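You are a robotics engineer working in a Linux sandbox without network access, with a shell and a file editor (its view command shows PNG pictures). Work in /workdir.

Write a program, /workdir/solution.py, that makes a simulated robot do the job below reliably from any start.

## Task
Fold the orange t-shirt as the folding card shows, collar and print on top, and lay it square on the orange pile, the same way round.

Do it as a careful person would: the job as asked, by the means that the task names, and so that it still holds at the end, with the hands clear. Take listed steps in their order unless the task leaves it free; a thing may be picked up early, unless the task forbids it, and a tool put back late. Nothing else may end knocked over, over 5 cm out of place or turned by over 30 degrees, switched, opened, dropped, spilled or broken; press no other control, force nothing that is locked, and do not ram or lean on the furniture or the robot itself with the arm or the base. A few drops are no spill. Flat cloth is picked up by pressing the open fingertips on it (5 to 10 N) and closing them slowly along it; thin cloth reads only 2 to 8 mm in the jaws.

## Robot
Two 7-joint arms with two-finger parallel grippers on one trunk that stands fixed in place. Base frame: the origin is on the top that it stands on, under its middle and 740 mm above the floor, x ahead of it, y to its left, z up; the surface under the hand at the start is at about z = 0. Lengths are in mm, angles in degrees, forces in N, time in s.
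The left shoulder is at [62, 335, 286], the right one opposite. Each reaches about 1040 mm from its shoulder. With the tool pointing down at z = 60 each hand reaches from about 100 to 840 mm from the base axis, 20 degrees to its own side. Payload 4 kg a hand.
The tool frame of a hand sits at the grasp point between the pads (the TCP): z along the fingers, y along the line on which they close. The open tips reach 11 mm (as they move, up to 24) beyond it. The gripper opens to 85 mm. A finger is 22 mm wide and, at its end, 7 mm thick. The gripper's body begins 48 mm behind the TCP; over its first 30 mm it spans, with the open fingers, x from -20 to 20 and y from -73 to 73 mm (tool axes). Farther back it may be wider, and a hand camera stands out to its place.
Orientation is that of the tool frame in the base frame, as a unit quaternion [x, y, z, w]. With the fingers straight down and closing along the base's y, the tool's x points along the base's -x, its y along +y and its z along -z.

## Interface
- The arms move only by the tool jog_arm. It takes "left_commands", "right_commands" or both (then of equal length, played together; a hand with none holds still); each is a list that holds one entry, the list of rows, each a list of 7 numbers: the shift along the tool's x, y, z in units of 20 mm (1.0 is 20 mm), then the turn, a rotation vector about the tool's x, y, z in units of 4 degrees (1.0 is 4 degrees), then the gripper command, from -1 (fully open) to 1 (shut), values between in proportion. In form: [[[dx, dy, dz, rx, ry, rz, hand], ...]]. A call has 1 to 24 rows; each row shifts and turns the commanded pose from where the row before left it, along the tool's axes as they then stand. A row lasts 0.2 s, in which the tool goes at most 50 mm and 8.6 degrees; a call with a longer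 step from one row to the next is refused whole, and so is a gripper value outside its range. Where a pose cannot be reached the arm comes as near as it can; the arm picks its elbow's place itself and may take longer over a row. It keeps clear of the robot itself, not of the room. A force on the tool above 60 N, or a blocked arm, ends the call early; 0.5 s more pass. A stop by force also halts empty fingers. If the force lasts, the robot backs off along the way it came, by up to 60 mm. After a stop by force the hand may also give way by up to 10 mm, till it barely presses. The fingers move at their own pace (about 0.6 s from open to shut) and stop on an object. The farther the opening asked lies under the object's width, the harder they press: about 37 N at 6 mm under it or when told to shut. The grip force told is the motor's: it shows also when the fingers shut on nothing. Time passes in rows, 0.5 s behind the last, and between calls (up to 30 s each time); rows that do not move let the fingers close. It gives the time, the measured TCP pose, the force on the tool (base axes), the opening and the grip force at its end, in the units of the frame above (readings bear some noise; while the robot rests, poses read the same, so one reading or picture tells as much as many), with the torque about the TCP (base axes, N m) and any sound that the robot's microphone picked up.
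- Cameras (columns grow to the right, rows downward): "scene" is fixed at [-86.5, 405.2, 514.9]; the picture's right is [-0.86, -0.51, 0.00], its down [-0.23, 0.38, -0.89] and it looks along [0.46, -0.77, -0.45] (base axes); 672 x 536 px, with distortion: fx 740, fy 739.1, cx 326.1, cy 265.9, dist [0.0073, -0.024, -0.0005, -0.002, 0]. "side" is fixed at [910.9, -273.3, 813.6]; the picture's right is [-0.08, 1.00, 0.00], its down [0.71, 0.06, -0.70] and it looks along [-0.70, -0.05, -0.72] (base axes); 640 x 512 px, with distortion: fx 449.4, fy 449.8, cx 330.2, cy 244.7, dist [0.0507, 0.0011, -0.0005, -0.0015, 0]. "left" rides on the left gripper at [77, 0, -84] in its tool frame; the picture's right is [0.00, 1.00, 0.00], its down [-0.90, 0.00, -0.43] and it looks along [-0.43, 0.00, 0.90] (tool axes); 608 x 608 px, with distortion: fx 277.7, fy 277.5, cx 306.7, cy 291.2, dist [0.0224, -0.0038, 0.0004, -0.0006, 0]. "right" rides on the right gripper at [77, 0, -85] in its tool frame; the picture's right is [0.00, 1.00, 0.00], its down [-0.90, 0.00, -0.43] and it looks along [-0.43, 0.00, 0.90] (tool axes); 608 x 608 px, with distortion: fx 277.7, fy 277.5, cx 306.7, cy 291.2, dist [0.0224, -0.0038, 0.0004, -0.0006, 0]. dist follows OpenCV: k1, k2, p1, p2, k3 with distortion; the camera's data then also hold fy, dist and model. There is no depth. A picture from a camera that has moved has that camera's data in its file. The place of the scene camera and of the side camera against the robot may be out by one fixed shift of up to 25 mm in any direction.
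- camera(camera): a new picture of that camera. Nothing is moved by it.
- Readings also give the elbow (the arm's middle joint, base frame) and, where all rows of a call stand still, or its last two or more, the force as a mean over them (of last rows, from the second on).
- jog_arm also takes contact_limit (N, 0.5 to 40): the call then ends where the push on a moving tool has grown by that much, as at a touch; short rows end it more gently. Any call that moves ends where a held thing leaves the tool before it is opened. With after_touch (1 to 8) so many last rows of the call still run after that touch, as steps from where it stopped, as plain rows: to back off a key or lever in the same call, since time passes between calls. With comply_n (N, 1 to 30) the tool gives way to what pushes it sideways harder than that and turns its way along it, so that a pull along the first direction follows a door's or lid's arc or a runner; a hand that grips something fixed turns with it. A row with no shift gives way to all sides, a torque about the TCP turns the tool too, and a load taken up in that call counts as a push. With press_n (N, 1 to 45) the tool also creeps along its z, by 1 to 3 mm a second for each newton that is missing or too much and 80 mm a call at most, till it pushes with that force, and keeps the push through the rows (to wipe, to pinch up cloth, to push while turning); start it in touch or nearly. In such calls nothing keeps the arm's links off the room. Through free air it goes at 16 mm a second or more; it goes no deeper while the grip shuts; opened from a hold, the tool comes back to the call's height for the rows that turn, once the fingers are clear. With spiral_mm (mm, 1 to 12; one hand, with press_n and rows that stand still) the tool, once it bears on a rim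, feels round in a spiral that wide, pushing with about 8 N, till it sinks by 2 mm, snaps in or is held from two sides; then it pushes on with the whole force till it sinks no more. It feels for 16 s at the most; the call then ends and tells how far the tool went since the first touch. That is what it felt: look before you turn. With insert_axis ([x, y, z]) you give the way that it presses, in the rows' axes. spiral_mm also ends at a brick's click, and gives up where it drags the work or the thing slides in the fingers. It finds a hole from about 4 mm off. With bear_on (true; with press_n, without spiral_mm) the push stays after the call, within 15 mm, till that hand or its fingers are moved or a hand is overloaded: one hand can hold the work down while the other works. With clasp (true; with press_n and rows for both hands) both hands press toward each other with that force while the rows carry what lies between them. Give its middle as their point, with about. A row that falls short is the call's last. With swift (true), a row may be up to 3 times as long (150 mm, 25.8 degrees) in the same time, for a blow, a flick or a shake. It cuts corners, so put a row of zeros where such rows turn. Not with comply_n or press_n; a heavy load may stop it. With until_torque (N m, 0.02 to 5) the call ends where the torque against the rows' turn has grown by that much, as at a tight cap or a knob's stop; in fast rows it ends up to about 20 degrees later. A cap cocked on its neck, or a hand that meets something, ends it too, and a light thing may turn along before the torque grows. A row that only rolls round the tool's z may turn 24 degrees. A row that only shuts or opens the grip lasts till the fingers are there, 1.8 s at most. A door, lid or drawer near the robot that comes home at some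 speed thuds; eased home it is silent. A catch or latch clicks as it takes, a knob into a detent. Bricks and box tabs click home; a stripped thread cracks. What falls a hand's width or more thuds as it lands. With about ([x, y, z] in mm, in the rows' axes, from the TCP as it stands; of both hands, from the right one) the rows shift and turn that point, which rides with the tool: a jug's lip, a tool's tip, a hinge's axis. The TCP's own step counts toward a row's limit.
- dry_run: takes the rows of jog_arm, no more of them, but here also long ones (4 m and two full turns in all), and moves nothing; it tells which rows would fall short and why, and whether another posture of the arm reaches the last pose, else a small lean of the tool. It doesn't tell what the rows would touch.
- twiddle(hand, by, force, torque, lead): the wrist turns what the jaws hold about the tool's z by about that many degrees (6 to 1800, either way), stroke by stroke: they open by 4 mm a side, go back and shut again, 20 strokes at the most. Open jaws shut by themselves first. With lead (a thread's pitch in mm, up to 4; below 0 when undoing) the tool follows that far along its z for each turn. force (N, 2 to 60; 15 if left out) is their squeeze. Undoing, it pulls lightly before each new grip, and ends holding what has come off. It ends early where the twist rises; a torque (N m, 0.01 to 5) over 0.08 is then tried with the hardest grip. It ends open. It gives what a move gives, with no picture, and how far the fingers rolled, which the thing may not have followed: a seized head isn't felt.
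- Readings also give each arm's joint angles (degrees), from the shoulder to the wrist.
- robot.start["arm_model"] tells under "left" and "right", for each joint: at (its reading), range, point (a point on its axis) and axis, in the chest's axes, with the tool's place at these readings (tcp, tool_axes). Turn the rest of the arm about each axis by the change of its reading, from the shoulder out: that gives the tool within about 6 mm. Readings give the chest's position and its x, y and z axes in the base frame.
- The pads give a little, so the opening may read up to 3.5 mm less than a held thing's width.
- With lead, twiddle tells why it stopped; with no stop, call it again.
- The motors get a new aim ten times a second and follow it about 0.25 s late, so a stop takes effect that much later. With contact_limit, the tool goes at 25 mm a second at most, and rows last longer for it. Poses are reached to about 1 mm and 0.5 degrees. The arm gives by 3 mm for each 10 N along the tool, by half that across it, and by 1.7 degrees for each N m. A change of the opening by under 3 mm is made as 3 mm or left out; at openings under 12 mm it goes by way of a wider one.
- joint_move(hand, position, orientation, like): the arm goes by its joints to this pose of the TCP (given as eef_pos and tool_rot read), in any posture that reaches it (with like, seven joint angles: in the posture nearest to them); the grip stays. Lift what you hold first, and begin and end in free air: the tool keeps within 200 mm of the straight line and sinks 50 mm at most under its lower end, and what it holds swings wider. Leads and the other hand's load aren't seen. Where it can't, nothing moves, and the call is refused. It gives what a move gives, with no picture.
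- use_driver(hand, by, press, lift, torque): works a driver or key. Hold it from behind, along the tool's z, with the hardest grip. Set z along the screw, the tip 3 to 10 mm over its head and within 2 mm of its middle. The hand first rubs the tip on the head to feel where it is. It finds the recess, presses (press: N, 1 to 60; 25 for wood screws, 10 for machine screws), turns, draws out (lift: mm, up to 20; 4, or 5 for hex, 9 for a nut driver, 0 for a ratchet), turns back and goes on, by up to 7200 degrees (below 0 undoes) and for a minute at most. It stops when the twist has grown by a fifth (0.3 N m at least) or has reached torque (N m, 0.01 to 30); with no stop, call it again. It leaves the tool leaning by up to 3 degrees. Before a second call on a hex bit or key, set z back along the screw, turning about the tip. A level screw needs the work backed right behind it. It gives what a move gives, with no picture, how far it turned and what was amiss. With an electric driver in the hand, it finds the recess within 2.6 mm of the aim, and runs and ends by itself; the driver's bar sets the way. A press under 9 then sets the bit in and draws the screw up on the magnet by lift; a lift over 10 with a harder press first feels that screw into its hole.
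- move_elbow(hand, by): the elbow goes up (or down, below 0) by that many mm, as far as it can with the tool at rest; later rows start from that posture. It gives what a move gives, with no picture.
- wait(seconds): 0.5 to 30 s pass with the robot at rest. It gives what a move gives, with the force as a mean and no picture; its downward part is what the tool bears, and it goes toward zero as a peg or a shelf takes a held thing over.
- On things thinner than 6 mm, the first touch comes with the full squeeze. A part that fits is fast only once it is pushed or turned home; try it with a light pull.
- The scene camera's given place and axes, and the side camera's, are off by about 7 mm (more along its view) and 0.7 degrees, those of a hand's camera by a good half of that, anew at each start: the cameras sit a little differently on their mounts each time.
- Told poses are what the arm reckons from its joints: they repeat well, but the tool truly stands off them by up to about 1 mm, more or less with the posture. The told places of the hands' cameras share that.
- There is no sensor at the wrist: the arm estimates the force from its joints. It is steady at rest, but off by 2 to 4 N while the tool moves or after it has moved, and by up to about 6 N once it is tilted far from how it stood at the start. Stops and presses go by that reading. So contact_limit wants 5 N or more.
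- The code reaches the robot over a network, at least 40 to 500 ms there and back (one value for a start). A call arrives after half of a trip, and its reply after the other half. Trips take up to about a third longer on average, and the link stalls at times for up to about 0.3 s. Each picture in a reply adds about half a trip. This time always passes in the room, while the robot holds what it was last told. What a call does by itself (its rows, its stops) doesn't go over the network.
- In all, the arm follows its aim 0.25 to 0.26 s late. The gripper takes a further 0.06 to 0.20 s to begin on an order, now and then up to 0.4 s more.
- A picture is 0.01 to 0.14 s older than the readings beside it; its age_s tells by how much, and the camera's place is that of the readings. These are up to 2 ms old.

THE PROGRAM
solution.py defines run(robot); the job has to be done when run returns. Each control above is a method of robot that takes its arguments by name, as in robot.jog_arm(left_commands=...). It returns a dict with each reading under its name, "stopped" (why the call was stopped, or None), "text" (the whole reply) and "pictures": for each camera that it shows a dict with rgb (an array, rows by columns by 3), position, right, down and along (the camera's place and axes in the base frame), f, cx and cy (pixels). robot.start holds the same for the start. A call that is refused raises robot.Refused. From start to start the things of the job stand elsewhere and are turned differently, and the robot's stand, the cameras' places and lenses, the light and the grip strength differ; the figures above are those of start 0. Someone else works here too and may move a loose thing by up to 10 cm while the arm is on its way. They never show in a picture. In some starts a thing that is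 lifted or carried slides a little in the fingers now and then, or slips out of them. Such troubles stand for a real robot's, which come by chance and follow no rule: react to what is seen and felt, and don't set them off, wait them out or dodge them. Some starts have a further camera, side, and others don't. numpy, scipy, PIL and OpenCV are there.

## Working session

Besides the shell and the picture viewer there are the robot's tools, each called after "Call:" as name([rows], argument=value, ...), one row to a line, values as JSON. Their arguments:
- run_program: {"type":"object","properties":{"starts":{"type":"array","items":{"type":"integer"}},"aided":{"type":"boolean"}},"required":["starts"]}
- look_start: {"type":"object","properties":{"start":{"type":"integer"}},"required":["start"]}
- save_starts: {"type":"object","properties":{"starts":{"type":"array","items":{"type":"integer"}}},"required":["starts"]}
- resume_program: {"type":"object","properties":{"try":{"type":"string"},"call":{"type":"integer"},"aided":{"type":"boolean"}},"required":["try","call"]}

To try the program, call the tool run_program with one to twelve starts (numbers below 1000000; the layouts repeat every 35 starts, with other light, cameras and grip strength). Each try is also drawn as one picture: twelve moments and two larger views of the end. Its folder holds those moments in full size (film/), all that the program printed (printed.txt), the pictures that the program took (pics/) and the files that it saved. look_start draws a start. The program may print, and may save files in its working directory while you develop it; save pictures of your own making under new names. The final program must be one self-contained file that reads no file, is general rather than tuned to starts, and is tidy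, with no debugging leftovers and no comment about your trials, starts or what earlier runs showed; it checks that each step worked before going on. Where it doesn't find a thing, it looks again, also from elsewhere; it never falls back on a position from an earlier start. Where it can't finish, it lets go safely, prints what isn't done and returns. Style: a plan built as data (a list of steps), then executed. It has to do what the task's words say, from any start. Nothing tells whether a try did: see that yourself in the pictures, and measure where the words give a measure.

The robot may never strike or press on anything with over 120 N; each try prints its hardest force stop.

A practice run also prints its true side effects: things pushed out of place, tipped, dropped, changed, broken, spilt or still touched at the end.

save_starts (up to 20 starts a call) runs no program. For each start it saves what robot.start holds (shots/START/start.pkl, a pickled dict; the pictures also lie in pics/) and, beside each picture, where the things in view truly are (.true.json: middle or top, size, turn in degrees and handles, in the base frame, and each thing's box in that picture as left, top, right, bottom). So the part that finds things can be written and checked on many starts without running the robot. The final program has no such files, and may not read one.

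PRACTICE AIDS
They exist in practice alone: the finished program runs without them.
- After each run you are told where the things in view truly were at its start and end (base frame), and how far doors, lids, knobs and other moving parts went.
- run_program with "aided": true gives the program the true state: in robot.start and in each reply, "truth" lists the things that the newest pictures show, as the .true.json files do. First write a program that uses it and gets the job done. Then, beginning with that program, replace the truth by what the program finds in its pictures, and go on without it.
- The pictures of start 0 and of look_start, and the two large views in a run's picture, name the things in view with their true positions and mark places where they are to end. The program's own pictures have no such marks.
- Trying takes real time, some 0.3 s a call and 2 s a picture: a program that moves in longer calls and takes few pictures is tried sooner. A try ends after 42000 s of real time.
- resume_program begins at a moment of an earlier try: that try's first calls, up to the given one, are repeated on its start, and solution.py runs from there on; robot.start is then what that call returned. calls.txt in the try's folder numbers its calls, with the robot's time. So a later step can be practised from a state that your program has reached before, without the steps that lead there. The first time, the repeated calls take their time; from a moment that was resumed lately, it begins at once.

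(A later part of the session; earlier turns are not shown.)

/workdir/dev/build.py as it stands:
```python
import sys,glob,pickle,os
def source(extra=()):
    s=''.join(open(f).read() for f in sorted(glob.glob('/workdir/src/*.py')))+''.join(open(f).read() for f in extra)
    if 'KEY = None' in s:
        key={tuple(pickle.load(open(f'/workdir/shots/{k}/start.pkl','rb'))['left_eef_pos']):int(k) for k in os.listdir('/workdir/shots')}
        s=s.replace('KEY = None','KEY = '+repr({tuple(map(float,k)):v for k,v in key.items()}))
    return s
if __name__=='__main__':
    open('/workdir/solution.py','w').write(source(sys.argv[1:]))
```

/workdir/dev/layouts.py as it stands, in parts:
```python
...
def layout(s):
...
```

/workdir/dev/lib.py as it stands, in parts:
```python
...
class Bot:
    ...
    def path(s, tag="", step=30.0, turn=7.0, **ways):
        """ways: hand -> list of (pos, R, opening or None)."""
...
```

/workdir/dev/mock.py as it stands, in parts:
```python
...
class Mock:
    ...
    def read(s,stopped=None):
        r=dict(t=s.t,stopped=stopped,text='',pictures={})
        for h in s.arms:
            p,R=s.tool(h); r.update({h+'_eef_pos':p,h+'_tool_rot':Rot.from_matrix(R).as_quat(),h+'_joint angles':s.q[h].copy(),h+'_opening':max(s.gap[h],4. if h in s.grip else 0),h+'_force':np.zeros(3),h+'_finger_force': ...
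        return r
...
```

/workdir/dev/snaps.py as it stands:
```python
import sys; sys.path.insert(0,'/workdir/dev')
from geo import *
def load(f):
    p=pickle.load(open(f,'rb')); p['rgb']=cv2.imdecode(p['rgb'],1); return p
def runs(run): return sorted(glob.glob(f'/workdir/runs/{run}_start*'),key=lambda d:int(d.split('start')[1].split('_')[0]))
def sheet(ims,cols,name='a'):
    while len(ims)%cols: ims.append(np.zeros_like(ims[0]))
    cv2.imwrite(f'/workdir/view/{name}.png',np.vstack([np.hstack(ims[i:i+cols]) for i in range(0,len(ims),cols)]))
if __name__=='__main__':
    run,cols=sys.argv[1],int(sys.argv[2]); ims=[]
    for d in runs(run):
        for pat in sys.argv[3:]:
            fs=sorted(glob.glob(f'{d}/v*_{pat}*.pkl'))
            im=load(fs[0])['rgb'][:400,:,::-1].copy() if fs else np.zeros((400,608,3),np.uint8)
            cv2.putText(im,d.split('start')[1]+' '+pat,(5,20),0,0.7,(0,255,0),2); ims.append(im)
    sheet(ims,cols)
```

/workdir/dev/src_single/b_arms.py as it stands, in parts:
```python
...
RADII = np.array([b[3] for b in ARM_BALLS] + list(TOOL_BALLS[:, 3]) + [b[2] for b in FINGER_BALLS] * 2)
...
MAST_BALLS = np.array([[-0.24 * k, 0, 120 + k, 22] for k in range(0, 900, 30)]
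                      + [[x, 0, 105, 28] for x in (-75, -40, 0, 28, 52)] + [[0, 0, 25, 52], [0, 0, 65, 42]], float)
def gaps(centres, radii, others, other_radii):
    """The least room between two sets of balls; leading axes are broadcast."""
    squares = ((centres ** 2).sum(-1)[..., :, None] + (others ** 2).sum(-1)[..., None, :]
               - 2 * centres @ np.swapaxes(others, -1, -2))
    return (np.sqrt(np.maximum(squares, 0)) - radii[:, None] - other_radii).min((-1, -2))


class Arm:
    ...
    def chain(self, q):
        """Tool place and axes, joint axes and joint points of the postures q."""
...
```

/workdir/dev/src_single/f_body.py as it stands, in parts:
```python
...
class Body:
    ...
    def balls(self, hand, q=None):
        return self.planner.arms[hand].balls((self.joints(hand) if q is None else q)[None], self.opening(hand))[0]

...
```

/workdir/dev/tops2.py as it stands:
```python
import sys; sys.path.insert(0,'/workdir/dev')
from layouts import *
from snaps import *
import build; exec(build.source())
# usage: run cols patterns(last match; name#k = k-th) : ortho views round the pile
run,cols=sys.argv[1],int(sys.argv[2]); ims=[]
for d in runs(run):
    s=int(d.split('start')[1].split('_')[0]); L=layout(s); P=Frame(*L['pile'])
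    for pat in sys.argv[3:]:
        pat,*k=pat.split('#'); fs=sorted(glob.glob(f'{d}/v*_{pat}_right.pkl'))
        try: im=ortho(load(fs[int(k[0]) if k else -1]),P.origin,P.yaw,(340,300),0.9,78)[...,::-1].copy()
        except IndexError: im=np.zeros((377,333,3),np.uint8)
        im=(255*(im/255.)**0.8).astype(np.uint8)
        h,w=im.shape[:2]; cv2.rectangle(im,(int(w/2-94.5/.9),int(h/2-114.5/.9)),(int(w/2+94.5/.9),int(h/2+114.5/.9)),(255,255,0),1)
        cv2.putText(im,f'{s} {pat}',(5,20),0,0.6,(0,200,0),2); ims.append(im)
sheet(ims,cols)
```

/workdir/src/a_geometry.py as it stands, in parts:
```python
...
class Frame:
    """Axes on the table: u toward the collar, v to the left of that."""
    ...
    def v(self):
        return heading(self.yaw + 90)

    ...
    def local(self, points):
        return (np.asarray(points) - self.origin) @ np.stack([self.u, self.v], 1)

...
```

Call:
run_program(starts=[9,12,13,15,24,32,17,1,4,6,3,20], aided=true)

```text
start 9: the program ran to its end; ended at 189 s after 62 calls; force stops 0; side effects: none; picture: runs/013_start9/film.png
truly, at the start (base frame, mm): orange t-shirt middle [432.0, 35.0, 2.0], its own corners (two of the hem, then the upper outer ends) [[193.0, -121.0, 2.0], [209.0, 212.0, 2.0], [559.0, 281.0, 3.0], [535.0, -223.0, 3.0]], the middle of its top edge [635.0, 25.0, 2.0], 100% lying open; folded orange t-shirt middle [295.0, -418.0, 52.0], turned -102.0 degrees; folded orange t-shirt middle [300.0, -421.0, 31.0], turned -101.0 degrees; tissue carton middle [680.0, 470.0, 40.0], turned -95.0 degrees; folded orange t-shirt middle [293.0, -424.0, 10.0], turned -104.0 degrees
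truly, at the end (base frame, mm): orange t-shirt middle [514.0, -24.0, 12.0], its own corners (two of the hem, then the upper outer ends) [[406.0, -28.0, 4.0], [414.0, -81.0, 4.0], [483.0, 32.0, 14.0], [505.0, -94.0, 7.0]], the middle of its top edge [408.0, -49.0, 2.0], 25% lying open
TROUBLE it found no way there; nothing moved

start 12: the program ran to its end; ended at 256 s after 96 calls; force stops 0; side effects: none; picture: runs/013_start12/film.png
truly, at the start (base frame, mm): orange t-shirt middle [390.0, 6.0, 2.0], its own corners (two of the hem, then the upper outer ends) [[169.0, -174.0, 2.0], [149.0, 158.0, 2.0], [488.0, 265.0, 3.0], [520.0, -238.0, 3.0]], the middle of its top edge [593.0, 19.0, 2.0], 100% lying open; folded orange t-shirt middle [292.0, -399.0, 52.0], turned -82.0 degrees; folded orange t-shirt middle [299.0, -388.0, 31.0], turned -81.0 degrees; folded orange t-shirt middle [294.0, -395.0, 10.0], turned -83.0 degrees; folding card middle [633.0, -591.0, 133.0], turned -96.0 degrees
truly, at the end (base frame, mm): orange t-shirt middle [299.0, -399.0, 77.0], its own corners (two of the hem, then the upper outer ends) [[406.0, -339.0, 76.0], [402.0, -407.0, 83.0], [317.0, -351.0, 73.0], [324.0, -450.0, 78.0]], the middle of its top edge [388.0, -374.0, 78.0], 25% lying open; folded orange t-shirt middle [292.0, -399.0, 52.0], turned -82.0 degrees; folded orange t-shirt middle [299.0, -388.0, 31.0], turned -81.0 degrees; folded orange t-shirt middle [294.0, -395.0, 10.0], turned -83.0 degrees; folding card middle [633.0, -591.0, 133.0], turned -96.0 degrees

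start 13: the program ran to its end; ended at 254 s after 94 calls; force stops 0; side effects: none; picture: runs/013_start13/film.png
truly, at the start (base frame, mm): orange t-shirt middle [352.0, 76.0, 2.0], its own corners (two of the hem, then the upper outer ends) [[156.0, -131.0, 2.0], [93.0, 195.0, 2.0], [417.0, 346.0, 3.0], [513.0, -150.0, 3.0]], the middle of its top edge [551.0, 115.0, 2.0], 100% lying open; folded orange t-shirt middle [272.0, -337.0, 52.0], turned -105.0 degrees; folded orange t-shirt middle [277.0, -339.0, 31.0], turned -104.0 degrees; folded orange t-shirt middle [270.0, -342.0, 10.0], turned -106.0 degrees; tissue carton middle [680.0, 520.0, 40.0], turned -95.0 degrees; folding card middle [608.0, -440.0, 133.0], turned -85.0 degrees
truly, at the end (base frame, mm): orange t-shirt middle [280.0, -335.0, 77.0], its own corners (two of the hem, then the upper outer ends) [[388.0, -356.0, 80.0], [367.0, -393.0, 88.0], [287.0, -278.0, 77.0], [271.0, -392.0, 78.0]], the middle of its top edge [371.0, -367.0, 84.0], 25% lying open; folded orange t-shirt middle [272.0, -337.0, 52.0], turned -105.0 degrees; folded orange t-shirt middle [277.0, -339.0, 31.0], turned -104.0 degrees; folded orange t-shirt middle [270.0, -342.0, 10.0], turned -106.0 degrees

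start 15: the program ran to its end; ended at 282 s after 99 calls; force stops 0; side effects: none; picture: runs/013_start15/film.png
truly, at the start (base frame, mm): orange t-shirt middle [380.0, 92.0, 2.0], its own corners (two of the hem, then the upper outer ends) [[130.0, -44.0, 2.0], [171.0, 286.0, 2.0], [525.0, 328.0, 3.0], [463.0, -172.0, 3.0]], the middle of its top edge [581.0, 67.0, 2.0], 100% lying open; folded orange t-shirt middle [267.0, -327.0, 52.0], turned -95.0 degrees; folded orange t-shirt middle [273.0, -325.0, 31.0], turned -94.0 degrees; folded orange t-shirt middle [266.0, -333.0, 10.0], turned -96.0 degrees; tissue carton middle [680.0, 520.0, 40.0], turned -95.0 degrees; folding card middle [620.0, -456.0, 133.0], turned -85.0 degrees
truly, at the end (base frame, mm): orange t-shirt middle [276.0, -332.0, 77.0], its own corners (two of the hem, then the upper outer ends) [[394.0, -295.0, 79.0], [382.0, -361.0, 70.0], [285.0, -275.0, 72.0], [287.0, -399.0, 77.0]], the middle of its top edge [368.0, -321.0, 74.0], 25% lying open; folded orange t-shirt middle [267.0, -327.0, 52.0], turned -95.0 degrees; folded orange t-shirt middle [273.0, -325.0, 31.0], turned -94.0 degrees; folded orange t-shirt middle [266.0, -333.0, 10.0], turned -96.0 degrees

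start 24: the program ran to its end; ended at 234 s after 92 calls; force stops 0; side effects: none; picture: runs/013_start24/film.png
truly, at the start (base frame, mm): orange t-shirt middle [428.0, 83.0, 2.0], its own corners (two of the hem, then the upper outer ends) [[192.0, -78.0, 2.0], [201.0, 255.0, 2.0], [548.0, 332.0, 3.0], [536.0, -173.0, 3.0]], the middle of its top edge [631.0, 78.0, 2.0], 100% lying open; folded orange t-shirt middle [301.0, -358.0, 52.0], turned -101.0 degrees; folded orange t-shirt middle [307.0, -361.0, 31.0], turned -100.0 degrees; tissue carton middle [680.0, 520.0, 40.0], turned -95.0 degrees; folded orange t-shirt middle [300.0, -365.0, 10.0], turned -102.0 degrees
truly, at the end (base frame, mm): orange t-shirt middle [308.0, -357.0, 75.0], its own corners (two of the hem, then the upper outer ends) [[435.0, -337.0, 70.0], [412.0, -413.0, 73.0], [318.0, -309.0, 82.0], [310.0, -405.0, 76.0]], the middle of its top edge [398.0, -369.0, 68.0], 26% lying open; folded orange t-shirt middle [301.0, -358.0, 52.0], turned -101.0 degrees; folded orange t-shirt middle [307.0, -361.0, 31.0], turned -100.0 degrees; folded orange t-shirt middle [300.0, -365.0, 10.0], turned -102.0 degrees

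start 32: the program ran to its end; ended at 232 s after 95 calls; force stops 0; side effects: none; picture: runs/013_start32/film.png
truly, at the start (base frame, mm): orange t-shirt middle [417.0, -22.0, 2.0], its own corners (two of the hem, then the upper outer ends) [[183.0, -185.0, 2.0], [189.0, 148.0, 2.0], [536.0, 228.0, 3.0], [528.0, -276.0, 3.0]], the middle of its top edge [620.0, -26.0, 2.0], 100% lying open; folded orange t-shirt middle [302.0, -382.0, 52.0], turned -93.0 degrees; folded orange t-shirt middle [307.0, -379.0, 31.0], turned -92.0 degrees; folded orange t-shirt middle [301.0, -387.0, 10.0], turned -95.0 degrees
truly, at the end (base frame, mm): orange t-shirt middle [299.0, -387.0, 79.0], its own corners (two of the hem, then the upper outer ends) [[405.0, -357.0, 72.0], [405.0, -417.0, 75.0], [314.0, -333.0, 79.0], [310.0, -448.0, 77.0]], the middle of its top edge [396.0, -394.0, 68.0], 24% lying open; folded orange t-shirt middle [302.0, -382.0, 52.0], turned -93.0 degrees; folded orange t-shirt middle [307.0, -379.0, 31.0], turned -92.0 degrees; folded orange t-shirt middle [301.0, -387.0, 10.0], turned -95.0 degrees; folding card middle [606.0, -564.0, 133.0], turned -91.0 degrees

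start 17: the program ran to its end; ended at 259 s after 96 calls; force stops 0; side effects: none; picture: runs/013_start17/film.png
truly, at the start (base frame, mm): orange t-shirt middle [348.0, 52.0, 2.0], its own corners (two of the hem, then the upper outer ends) [[139.0, -142.0, 2.0], [98.0, 188.0, 2.0], [431.0, 316.0, 3.0], [493.0, -185.0, 3.0]], the middle of its top edge [549.0, 77.0, 2.0], 100% lying open; folded orange t-shirt middle [278.0, -424.0, 52.0], turned -83.0 degrees; folded orange t-shirt middle [285.0, -413.0, 31.0], turned -82.0 degrees; folded orange t-shirt middle [280.0, -421.0, 10.0], turned -84.0 degrees
truly, at the end (base frame, mm): orange t-shirt middle [284.0, -421.0, 77.0], its own corners (two of the hem, then the upper outer ends) [[391.0, -380.0, 73.0], [384.0, -431.0, 82.0], [303.0, -363.0, 78.0], [298.0, -478.0, 79.0]], the middle of its top edge [372.0, -413.0, 76.0], 24% lying open; folded orange t-shirt middle [278.0, -424.0, 52.0], turned -83.0 degrees; folded orange t-shirt middle [285.0, -413.0, 31.0], turned -82.0 degrees; folded orange t-shirt middle [280.0, -421.0, 10.0], turned -84.0 degrees; folding card middle [579.0, -541.0, 133.0], turned -92.0 degrees

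start 1: the program ran to its end; ended at 259 s after 95 calls; force stops 0; side effects: none; picture: runs/013_start1/film.png
truly, at the start (base frame, mm): orange t-shirt middle [384.0, 25.0, 2.0], its own corners (two of the hem, then the upper outer ends) [[170.0, -164.0, 2.0], [137.0, 168.0, 2.0], [474.0, 287.0, 3.0], [523.0, -215.0, 3.0]], the middle of its top edge [586.0, 44.0, 2.0], 100% lying open; folded orange t-shirt middle [357.0, -449.0, 52.0], turned -118.0 degrees; folded orange t-shirt middle [362.0, -443.0, 31.0], turned -117.0 degrees; folded orange t-shirt middle [354.0, -446.0, 10.0], turned -119.0 degrees
truly, at the end (base frame, mm): orange t-shirt middle [364.0, -451.0, 79.0], its own corners (two of the hem, then the upper outer ends) [[471.0, -485.0, 77.0], [438.0, -528.0, 80.0], [402.0, -409.0, 81.0], [344.0, -503.0, 77.0]], the middle of its top edge [442.0, -502.0, 69.0], 24% lying open; folded orange t-shirt middle [357.0, -449.0, 52.0], turned -118.0 degrees; folded orange t-shirt middle [362.0, -443.0, 31.0], turned -117.0 degrees; folded orange t-shirt middle [354.0, -446.0, 10.0], turned -119.0 degrees

start 4: the program ran to its end; ended at 286 s after 103 calls; force stops 0; side effects: none; picture: runs/013_start4/film.png
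truly, at the start (base frame, mm): orange t-shirt middle [270.0, -91.0, 2.0], its own corners (two of the hem, then the upper outer ends) [[228.0, -373.0, 2.0], [-11.0, -141.0, 2.0], [169.0, 167.0, 3.0], [530.0, -185.0, 3.0]], the middle of its top edge [411.0, 54.0, 2.0], 100% lying open; folded orange t-shirt middle [396.0, -445.0, 52.0], turned -50.0 degrees; folded orange t-shirt middle [399.0, -441.0, 31.0], turned -49.0 degrees; folded orange t-shirt middle [400.0, -451.0, 10.0], turned -52.0 degrees; folding card middle [872.0, -356.0, 133.0], turned -42.0 degrees
truly, at the end (base frame, mm): orange t-shirt middle [398.0, -441.0, 76.0], its own corners (two of the hem, then the upper outer ends) [[457.0, -346.0, 81.0], [506.0, -387.0, 73.0], [382.0, -386.0, 79.0], [452.0, -486.0, 78.0]], the middle of its top edge [471.0, -377.0, 75.0], 25% lying open; tissue carton middle [184.0, 424.0, 40.0], turned -50.0 degrees; folded orange t-shirt middle [396.0, -445.0, 52.0], turned -50.0 degrees; folded orange t-shirt middle [399.0, -441.0, 31.0], turned -49.0 degrees; folded orange t-shirt middle [400.0, -451.0, 10.0], turned -52.0 degrees

start 6: the program ran to its end; ended at 268 s after 103 calls; force stops 0; side effects: none; picture: runs/013_start6/film.png
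truly, at the start (base frame, mm): orange t-shirt middle [261.0, -87.0, 2.0], its own corners (two of the hem, then the upper outer ends) [[203.0, -366.0, 2.0], [-22.0, -121.0, 2.0], [175.0, 177.0, 3.0], [516.0, -196.0, 3.0]], the middle of its top edge [411.0, 50.0, 2.0], 100% lying open; folded orange t-shirt middle [420.0, -413.0, 52.0], turned -61.0 degrees; folded orange t-shirt middle [425.0, -410.0, 31.0], turned -60.0 degrees; folded orange t-shirt middle [421.0, -417.0, 10.0], turned -62.0 degrees; folding card middle [885.0, -314.0, 133.0], turned -46.0 degrees
truly, at the end (base frame, mm): orange t-shirt middle [424.0, -410.0, 76.0], its own corners (two of the hem, then the upper outer ends) [[509.0, -331.0, 85.0], [532.0, -374.0, 82.0], [408.0, -353.0, 76.0], [463.0, -458.0, 77.0]], the middle of its top edge [496.0, -376.0, 78.0], 24% lying open; tissue carton middle [184.0, 424.0, 40.0], turned -50.0 degrees; folded orange t-shirt middle [420.0, -413.0, 52.0], turned -61.0 degrees; folded orange t-shirt middle [425.0, -410.0, 31.0], turned -60.0 degrees; folded orange t-shirt middle [421.0, -417.0, 10.0], turned -62.0 degrees

start 3: the program ran to its end; ended at 285 s after 101 calls; force stops 0; side effects: none; picture: runs/013_start3/film.png
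truly, at the start (base frame, mm): orange t-shirt middle [339.0, 24.0, 2.0], its own corners (two of the hem, then the upper outer ends) [[262.0, -250.0, 2.0], [54.0, 10.0, 2.0], [272.0, 293.0, 3.0], [586.0, -101.0, 3.0]], the middle of its top edge [498.0, 151.0, 2.0], 100% lying open; folded orange t-shirt middle [528.0, -450.0, 52.0], turned -73.0 degrees; folded orange t-shirt middle [527.0, -442.0, 31.0], turned -72.0 degrees; folded orange t-shirt middle [524.0, -450.0, 10.0], turned -75.0 degrees; folding card middle [866.0, -286.0, 133.0], turned -40.0 degrees
truly, at the end (base frame, mm): orange t-shirt middle [547.0, -451.0, 78.0], its own corners (two of the hem, then the upper outer ends) [[651.0, -379.0, 76.0], [644.0, -447.0, 83.0], [551.0, -403.0, 85.0], [577.0, -497.0, 76.0]], the middle of its top edge [626.0, -409.0, 69.0], 24% lying open; tissue carton middle [184.0, 495.0, 40.0], turned -50.0 degrees; folded orange t-shirt middle [528.0, -450.0, 52.0], turned -73.0 degrees; folded orange t-shirt middle [527.0, -442.0, 31.0], turned -72.0 degrees; folded orange t-shirt middle [524.0, -450.0, 10.0], turned -75.0 degrees

start 20: the program ran to its end; ended at 170 s after 55 calls; force stops 0; side effects: none; picture: runs/013_start20/film.png
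truly, at the start (base frame, mm): orange t-shirt middle [328.0, -106.0, 2.0], its own corners (two of the hem, then the upper outer ends) [[206.0, -364.0, 2.0], [45.0, -73.0, 2.0], [306.0, 171.0, 3.0], [551.0, -271.0, 3.0]], the middle of its top edge [505.0, -7.0, 2.0], 100% lying open; folded orange t-shirt middle [519.0, -477.0, 52.0], turned -25.0 degrees; folded orange t-shirt middle [518.0, -470.0, 31.0], turned -24.0 degrees; folded orange t-shirt middle [520.0, -476.0, 10.0], turned -27.0 degrees; tissue carton middle [254.0, 424.0, 40.0], turned -50.0 degrees
truly, at the end (base frame, mm): orange t-shirt middle [513.0, -54.0, 11.0], its own corners (two of the hem, then the upper outer ends) [[613.0, 7.0, 5.0], [573.0, 42.0, 5.0], [552.0, -102.0, 15.0], [489.0, 8.0, 7.0]], the middle of its top edge [596.0, 19.0, 2.0], 26% lying open; tissue carton middle [254.0, 424.0, 40.0], turned -50.0 degrees; folding card middle [943.0, -348.0, 133.0], turned -48.0 degrees
TROUBLE the left arm was stopped on its way: stopped (left hand): the arm was blocked (upper arm on something outside); the commanded pose is now the measured one
```

```bash
cd /workdir && python3 dev/tops2.py 013 4 end; tail -8 runs/013_start9/log.txt | cut -c1-240; echo; tail -9 runs/013_start20/log.txt | cut -c1-300
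```

```text
[59] joi take_up<get_ready<look (3s) t=181.8  | r [492.8  38.2 295.7] F[0.8 0.6 1.5] o80.4 g0.0 j[  54   42   25   50  -10   94 -114] dq 0
[60] snap right turn_onto_pile
  choose 2.1 [('left', 'pitch 0', (-1, 24, -15), 'room 26'), ('right', 'pitch 0', (1, 0, 15), 'room 63')] 0.8s
  choose 2.1 [('left', 'pitch 0', (-1, 24, -15), 'room 26'), ('right', 'pitch 0', (1, 0, 15), 'room 63')] 0.8s
[61] joi take_up<get_ready<turn_onto_pile (6s) t=189.0  | l [325.7 129.  170.3] F[-0.2  0.3 -0.4] o23.7 g0.2 j[  48   24    7  106    4   66 -148] dq 1
REFUSED joint_move it found no way there; nothing moved
TROUBLE it found no way there; nothing moved
wall 1303.1706264019012

[50] joi take_up<get_ready<fold (3s) t=156.9  | r [ 306.  -304.2  140.6] F[ 1.   0.1 -0.2] o85.1 g0.1 j[-64  40 -86 131  39  51  83] dq 1
[51] jog play<perform<pinch (13s) t=158.5  | l [ 219.8 -198.7   27. ] F[ 1.7 -2.9  1.4] o41.6 g0.4 j[ 47  64 -58  91  72  62 103] | r [ 306.8 -304.    26.9] F[ 0.3 -0.5 -0.9] o41.6 g0.1 j[-45  48 -56 139  66  30  65] 
[52] jog play<press<pinch (103s) t=161.0  | l [ 234.8 -190.3   28.2] F[ 1.4 -2.9 10.3] o3.6 g25.0 j[ 45  63 -58  92  73  61 104] | r [ 319.6 -293.3   27.9] F[-1.6  0.   9.2] o3.6 g21.8 j[-42  48 -55 137  66  30  64] 
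[53] jog play<finish_phase<fold (169s) t=164.7  | l [523.4  48.4  38.5] F[ 2.3 -0.1  3.5] o3.6 g25.2 j[ -6  66 -66  95  71  58 149] | r [609.1 -59.2  39.4] F[-0.3  0.1  1.5] o3.6 g21.6 j[  0  71 -58  61  46  72  82] 
[54] jog play<finish_phase<fold (83s) t=167.7  | l [567.2  83.3 152.6] F[ 3.  -2.2 -0.2] o23.8 g0.1 j[-11  59 -74  84  60  70 165] | r [653.2 -23.1 152. ] F[-1.4 -0.9  0.1] o23.8 g0.0 j[ 11  69 -60  33  44  92  90] 
  choose 0.6 [('left', 'pitch 0', None, 'room 95'), ('right', 'pitch 7', None, 'room 296')] 0.1s
[55] joi take_up<get_ready<look (2s) t=170.2 STOP stopped (left hand): the arm was blocked (upper arm on something outside); the commanded pose is now the measured one | l [540.5 174.2 225.2] F[ 2.9 -0.5  0.2] o23.8 g0.2 j[-29  54 -86  90  53  75 160] dq 80
TROUBLE the left arm was stopped on its way: stopped (left hand): the arm was blocked (upper arm on something outside); the commanded pose is now the measured one
wall 1165.1071124076843
```

View /workdir/view/a.png

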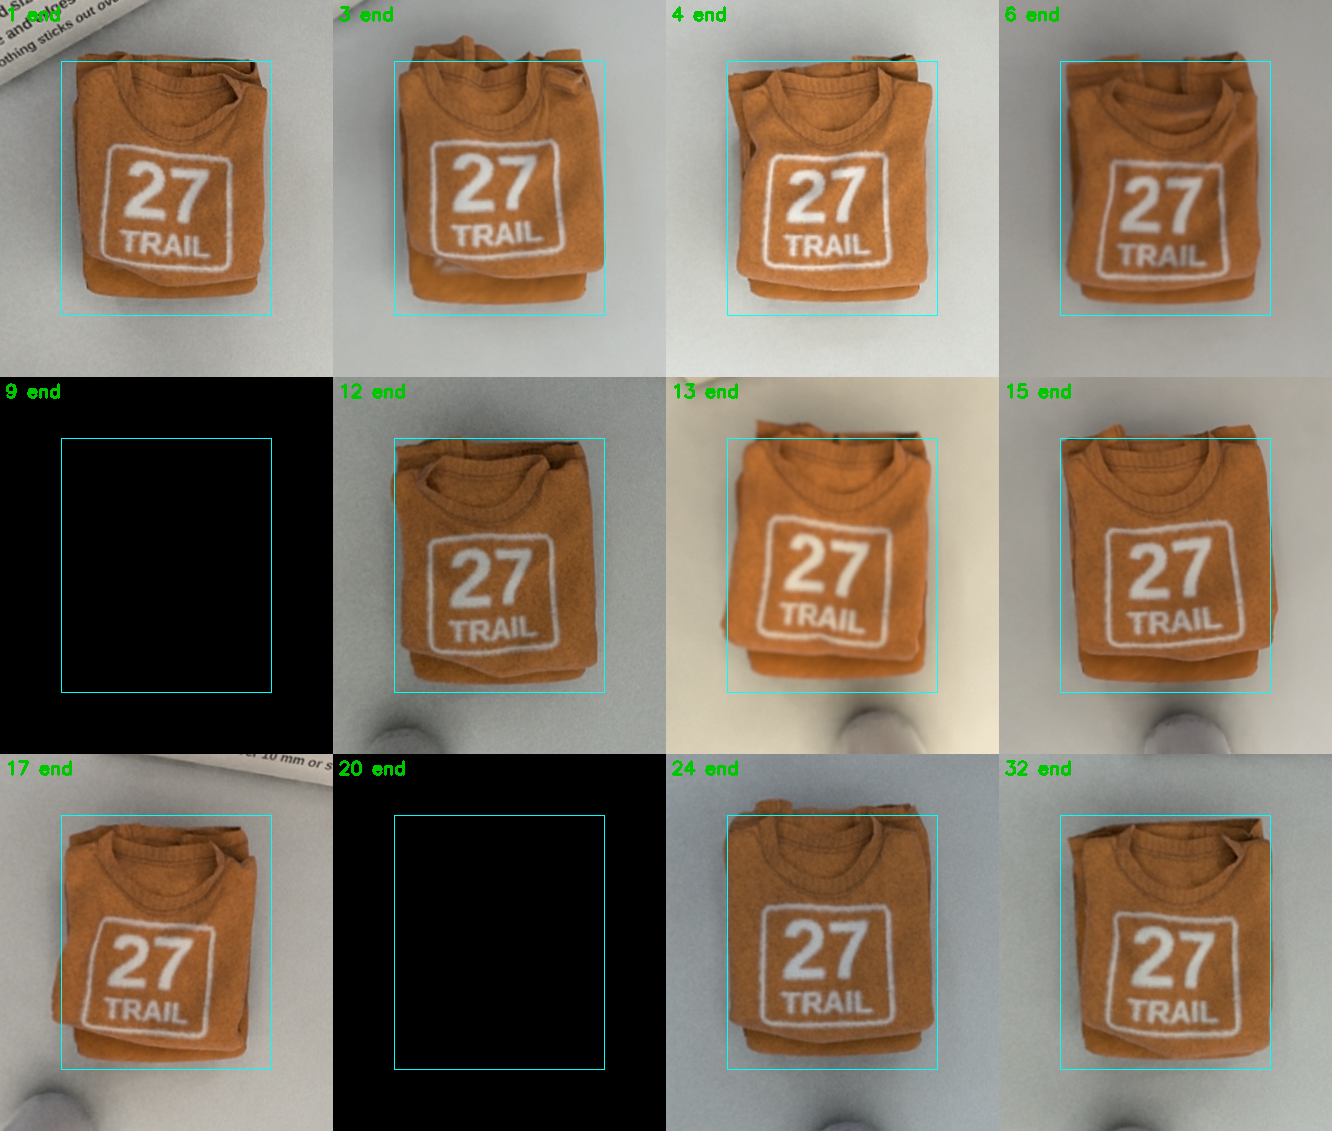

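```bash
cd /workdir && tail -3 runs/013_start20/calls.txt | cut -c1-600; tail -2 runs/013_start9/calls.txt | cut -c1-400; cat > /tmp/t.py <<'E'
import sys; sys.path.insert(0,'/workdir/dev')
from mock import *
G={}; exec(build.source(),G); globals().update({k:v for k,v in G.items() if k[0]!='_'})
r=Mock(20,G); a=r.arms['left']; np.set_printoptions(suppress=True)
for q in ([-11,59,-74,84,60,70,165],[-29,54,-86,90,53,75,160]):
    p,R,ax,pts=a.chain(np.array([q],float)); print(p.round(),pts[0,[1,3,5]].round()); b=a.balls(np.array([q],float),24.)[0]; print(gaps(b,RADII,MAST_BALLS[:,:3],MAST_BALLS[:,3]))
d=pickle.load(open('/workdir/shots/20/start.pkl','rb')); print({k:np.round(v['position']) for k,v in d['pictures'].items()})
for s in range(35):
    d=pickle.load(open(f'/workdir/shots/{s}/start.pkl','rb')); print(s,{k:np.round(v['position']).astype(int).tolist() for k,v in d['pictures'].items() if k in('scene','side')},np.round(d['chest position']))
E
python3 /tmp/t.py
```

```text
53 164.7 s jog_arm
54 167.7 s jog_arm
55 170.2 s joint_move
60 181.9 s camera
61 189.0 s joint_move
[[570.  84. 151.]] [[ 59. 335. 286.]
 [409. 408. 508.]
 [534. 125. 456.]]
321.82142005429705
[[537. 177. 223.]] [[ 57. 335. 286.]
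 [349. 503. 538.]
 [509. 233. 526.]]
334.69021156656237
{'scene': array([  557., -1189.,   399.]), 'right': array([ 381., -294.,  355.]), 'left': array([375.,  88., 321.]), 'side': array([-458., -137.,  785.])}
0 {'scene': [-86, 405, 515], 'side': [911, -273, 814]} [  0.  -0. 286.]
1 {'scene': [72, -1102, 350], 'side': [-216, 460, 1076]} [ -0.   0. 286.]
2 {'scene': [-210, 383, 330], 'side': [-159, 358, 1103]} [  0.  -0. 286.]
3 {'scene': [-240, -69, 433], 'side': [650, -1343, 768]} [  0.  -0. 286.]
4 {'scene': [-242, -121, 420], 'side': [904, -978, 643]} [ -0.   0. 286.]
5 {'scene': [536, -1104, 369], 'side': [907, -1176, 846]} [ -0.   0. 286.]
6 {'scene': [939, -1035, 508], 'side': [980, -1944, 1497]} [ -0.   0. 286.]
7 {'scene': [864, -1004, 331], 'side': [698, -762, 832]} [ -0.   0. 286.]
8 {'scene': [-114, 366, 408], 'side': [-232, -1226, 901]} [  0.   0. 286.]
9 {'scene': [16, -1448, 445], 'side': [-38, 378, 753]} [ -0.   0. 286.]
10 {'scene': [751, -1060, 482], 'side': [-472, 392, 1236]} [ -0.   0. 286.]
11 {'scene': [946, -1344, 461], 'side': [-155, -34, 578]} [ -0.   0. 286.]
12 {'scene': [117, -1112, 478], 'side': [-18, 296, 723]} [ -0.  -0. 286.]
13 {'scene': [-135, -1261, 563], 'side': [-200, 434, 622]} [  0.  -0. 286.]
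14 {'scene': [440, -1036, 469], 'side': [774, -1437, 1202]} [  0.   0. 286.]
15 {'scene': [197, -1015, 501], 'side': [-43, 188, 916]} [  0.   0. 286.]
16 {'scene': [21, -1538, 364], 'side': [-102, 210, 743]} [ -0.   0. 286.]
17 {'scene': [-280, 424, 426], 'side': [108, -895, 789]} [  0.  -0. 286.]
18 {'scene': [-117, -1051, 438], 'side': [-25, 346, 646]} [  0.   0. 286.]
19 {'scene': [169, -1047, 518], 'side': [-272, 336, 628]} [  0.   0. 286.]
20 {'scene': [557, -1189, 399], 'side': [-458, -137, 785]} [ -0.  -0. 286.]
21 {'scene': [889, -1038, 461], 'side': [831, -1440, 1281]} [  0.   0. 286.]
22 {'scene': [171, -1046, 380], 'side': [-291, -927, 1519]} [ -0.  -0. 286.]
23 {'scene': [-582, -292, 640], 'side': [698, -976, 599]} [  0.   0. 286.]
24 {'scene': [-119, -913, 456], 'side': [-351, -833, 998]} [  0.  -0. 286.]
25 {'scene': [984, -1290, 514], 'side': [-390, -64, 951]} [ -0.   0. 286.]
26 {'scene': [-207, 321, 304], 'side': [-191, -1261, 760]} [ -0.   0. 286.]
27 {'scene': [-207, 116, 320], 'side': [707, -960, 652]} [  0.  -0. 286.]
28 {'scene': [999, -1382, 394], 'side': [-150, -137, 650]} [  0.   0. 286.]
29 {'scene': [675, -1384, 649], 'side': [-469, -146, 835]} [ -0.   0. 286.]
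30 {'scene': [-271, -99, 382], 'side': [658, -846, 776]} [ -0.  -0. 286.]
31 {'scene': [166, -1053, 366], 'side': [-109, 294, 872]} [  0.   0. 286.]
32 {'scene': [-266, 354, 521], 'side': [57, -1010, 631]} [  0.   0. 286.]
33 {'scene': [-443, 525, 630], 'side': [173, -903, 820]} [  0.   0. 286.]
34 {'scene': [-291, -35, 376], 'side': [900, -870, 644]} [  0.   0. 286.]
```

View /workdir/runs/013_start20/film.png

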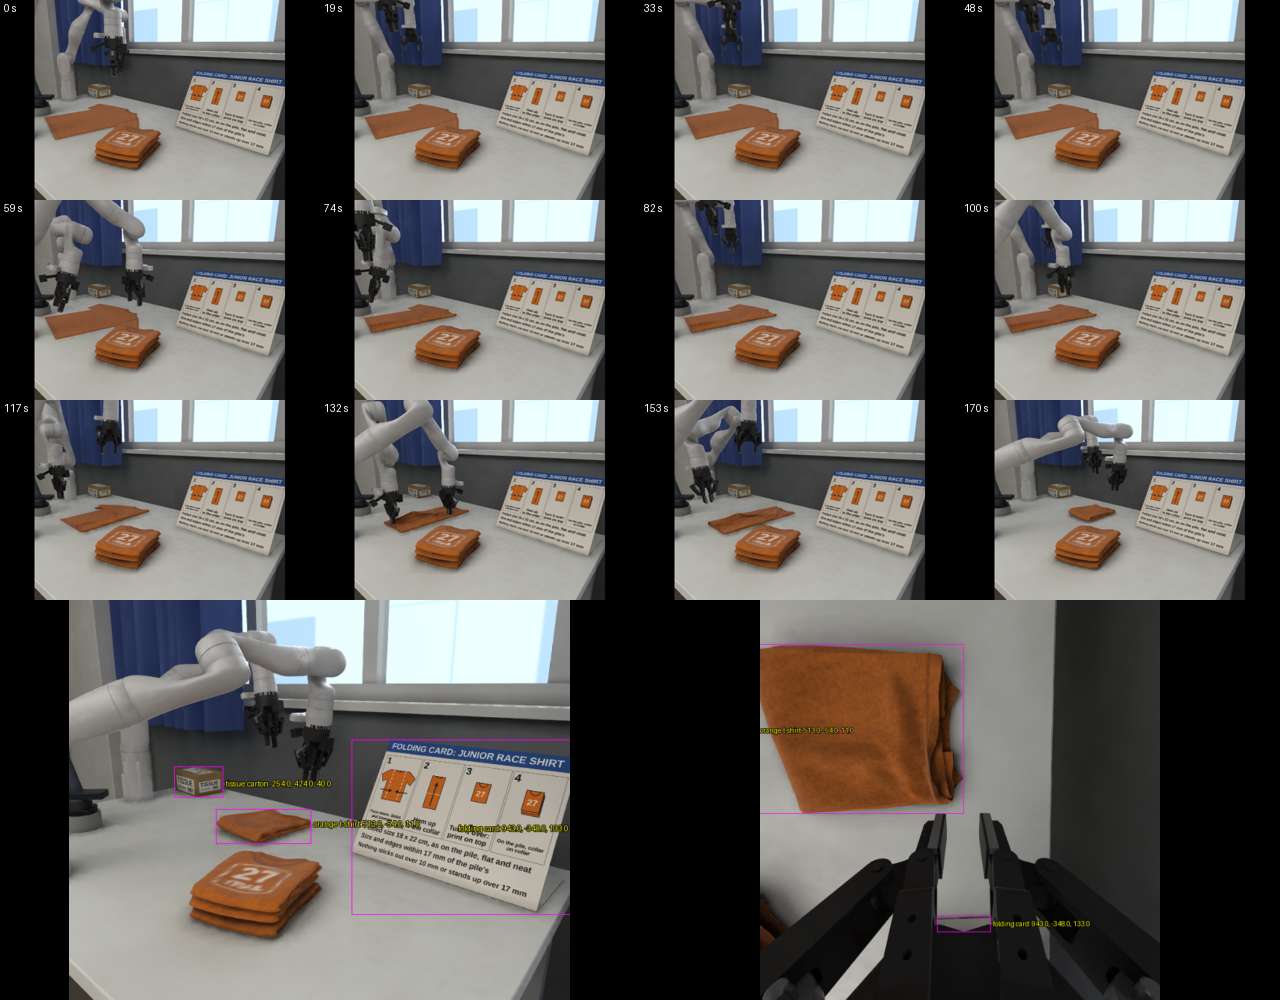

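```bash
cd /workdir && cat > dev/res.py <<'E'
import sys,re,ast; sys.path.insert(0,'/workdir/dev')
from layouts import *
from snaps import *
import build; exec(build.source()); np.set_printoptions(suppress=True,legacy='1.25')
for d in runs(sys.argv[1]):
    s=int(d.split('start')[1].split('_')[0]); L=layout(s); P=Frame(*L['pile']); log=open(d+'/log.txt').read()
    T_=[(m[1],ast.literal_eval(m[2])) for m in re.finditer(r"TRUTH (.*?) (\{.*\})",log)]
    hem=[t for n,t in T_ if 'hem' in n]; end=[t for n,t in T_ if n=='end']
    o=lambda t:'size %s top %d'%(np.round(sorted(np.linalg.norm(np.diff(np.array(t['corners'])[:3,:2],axis=0),axis=1))),t['top_z'])
    if len(sys.argv)>2 and end: print(end[0])
    op=[re.findall(r' o([\d.]+) ',l) for l in log.splitlines() if 'turn_onto' in l and 'jog' in l]
    tl=re.findall(r"\((-?1, -?\d+, -?\d+)\)",log)[-2:]
    print(s,hem and o(hem[0]),'|',end and (o(end[0]),P.local(np.array(end[0]['corners'])).round().astype(int).tolist()),tl,op[1:6:4])
E
python3 dev/res.py 013; python3 dev/res.py 013 x | head -1; python3 dev/ext.py 013 6 1,3,12,24,32 160 peek_right peek_left poise_scene poise_side lay_scene endpan_scene@80
```

```text
1 size [175. 203.] top 39 | ('size [166. 177.] top 108', [[121, 87], [-55, 83], [-76, -82], [116, -79]]) ['-1, 24, -30', '1, 0, 15'] [['8.0', '6.6'], ['28.0', '28.0']]
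3 size [179. 204.] top 34 | ('size [170. 189.] top 106', [[135, 78], [-54, 75], [-75, -93], [129, -74]]) ['-1, 36, -15', '1, 0, 0'] [['8.0', '8.0'], ['28.0', '28.0']]
4 size [189. 195.] top 34 | ('size [172. 185.] top 103', [[103, 99], [-82, 86], [-84, -86], [125, -70]]) ['1, 24, 30', '1, 0, 15'] [['7.5', '6.9'], ['28.5', '27.9']]
6 size [170. 205.] top 38 | ('size [163. 201.] top 107', [[116, 91], [-85, 85], [-79, -78], [125, -69]]) ['-1, 24, 30', '1, 0, 15'] [['7.6', '7.6'], ['28.4', '27.6']]
9 size [165. 198.] top 42 | [] ['-1, 24, -15', '1, 0, 15'] []
12 size [185. 194.] top 31 | ('size [169. 179.] top 104', [[121, -74], [112, 95], [-67, 87], [-85, -91]]) ['-1, 24, 15', '1, 0, 15'] [['7.9', '7.9'], ['28.1', '28.1']]
13 size [177. 206.] top 42 | ('size [171. 201.] top 104', [[131, 70], [-68, 102], [-87, -68], [119, -74]]) ['-1, 24, 0', '1, 0, 15'] [['6.7', '5.2'], ['27.9', '27.9']]
15 size [172. 202.] top 38 | ('size [172. 191.] top 103', [[127, -72], [114, 99], [-76, 74], [-65, -95]]) ['-1, 12, 0', '1, 0, 15'] [['7.6', '6.0'], ['27.6', '28.0']]
17 size [170. 193.] top 42 | ('size [162. 171.] top 106', [[118, -75], [107, 87], [-64, 94], [-86, -77]]) ['-1, 24, 30', '1, 0, 15'] [['7.8', '7.8'], ['28.5', '27.6']]
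20 [] | [] [] []
24 size [189. 205.] top 33 | ('size [181. 188.] top 101', [[114, 95], [-74, 93], [-80, -89], [125, -77]]) ['-1, 24, 0', '1, 0, 15'] [['8.5', '7.2'], ['28.4', '28.1']]
32 size [174. 197.] top 36 | ('size [166. 177.] top 108', [[111, -80], [95, 96], [-70, 77], [-89, -90]]) ['-1, 24, 0', '1, 0, 15'] [['6.7', '6.7'], ['28.0', '28.0']]
{'centre': [364.0, -451.0, 79.0], 'corners': [[505.0, -429.0, 63.0], [347.0, -350.0, 69.0], [251.0, -486.0, 80.0], [422.0, -573.0, 69.0]], 'top_z': 108.0, 'own_corners': [[471.0, -485.0, 77.0], [438.0, -528.0, 80.0], [402.0, -409.0, 81.0], [344.0, -503.0, 77.0]], 'lies_open': 0.24, 'neck': [442.0, -502.0, 69.0]}
```

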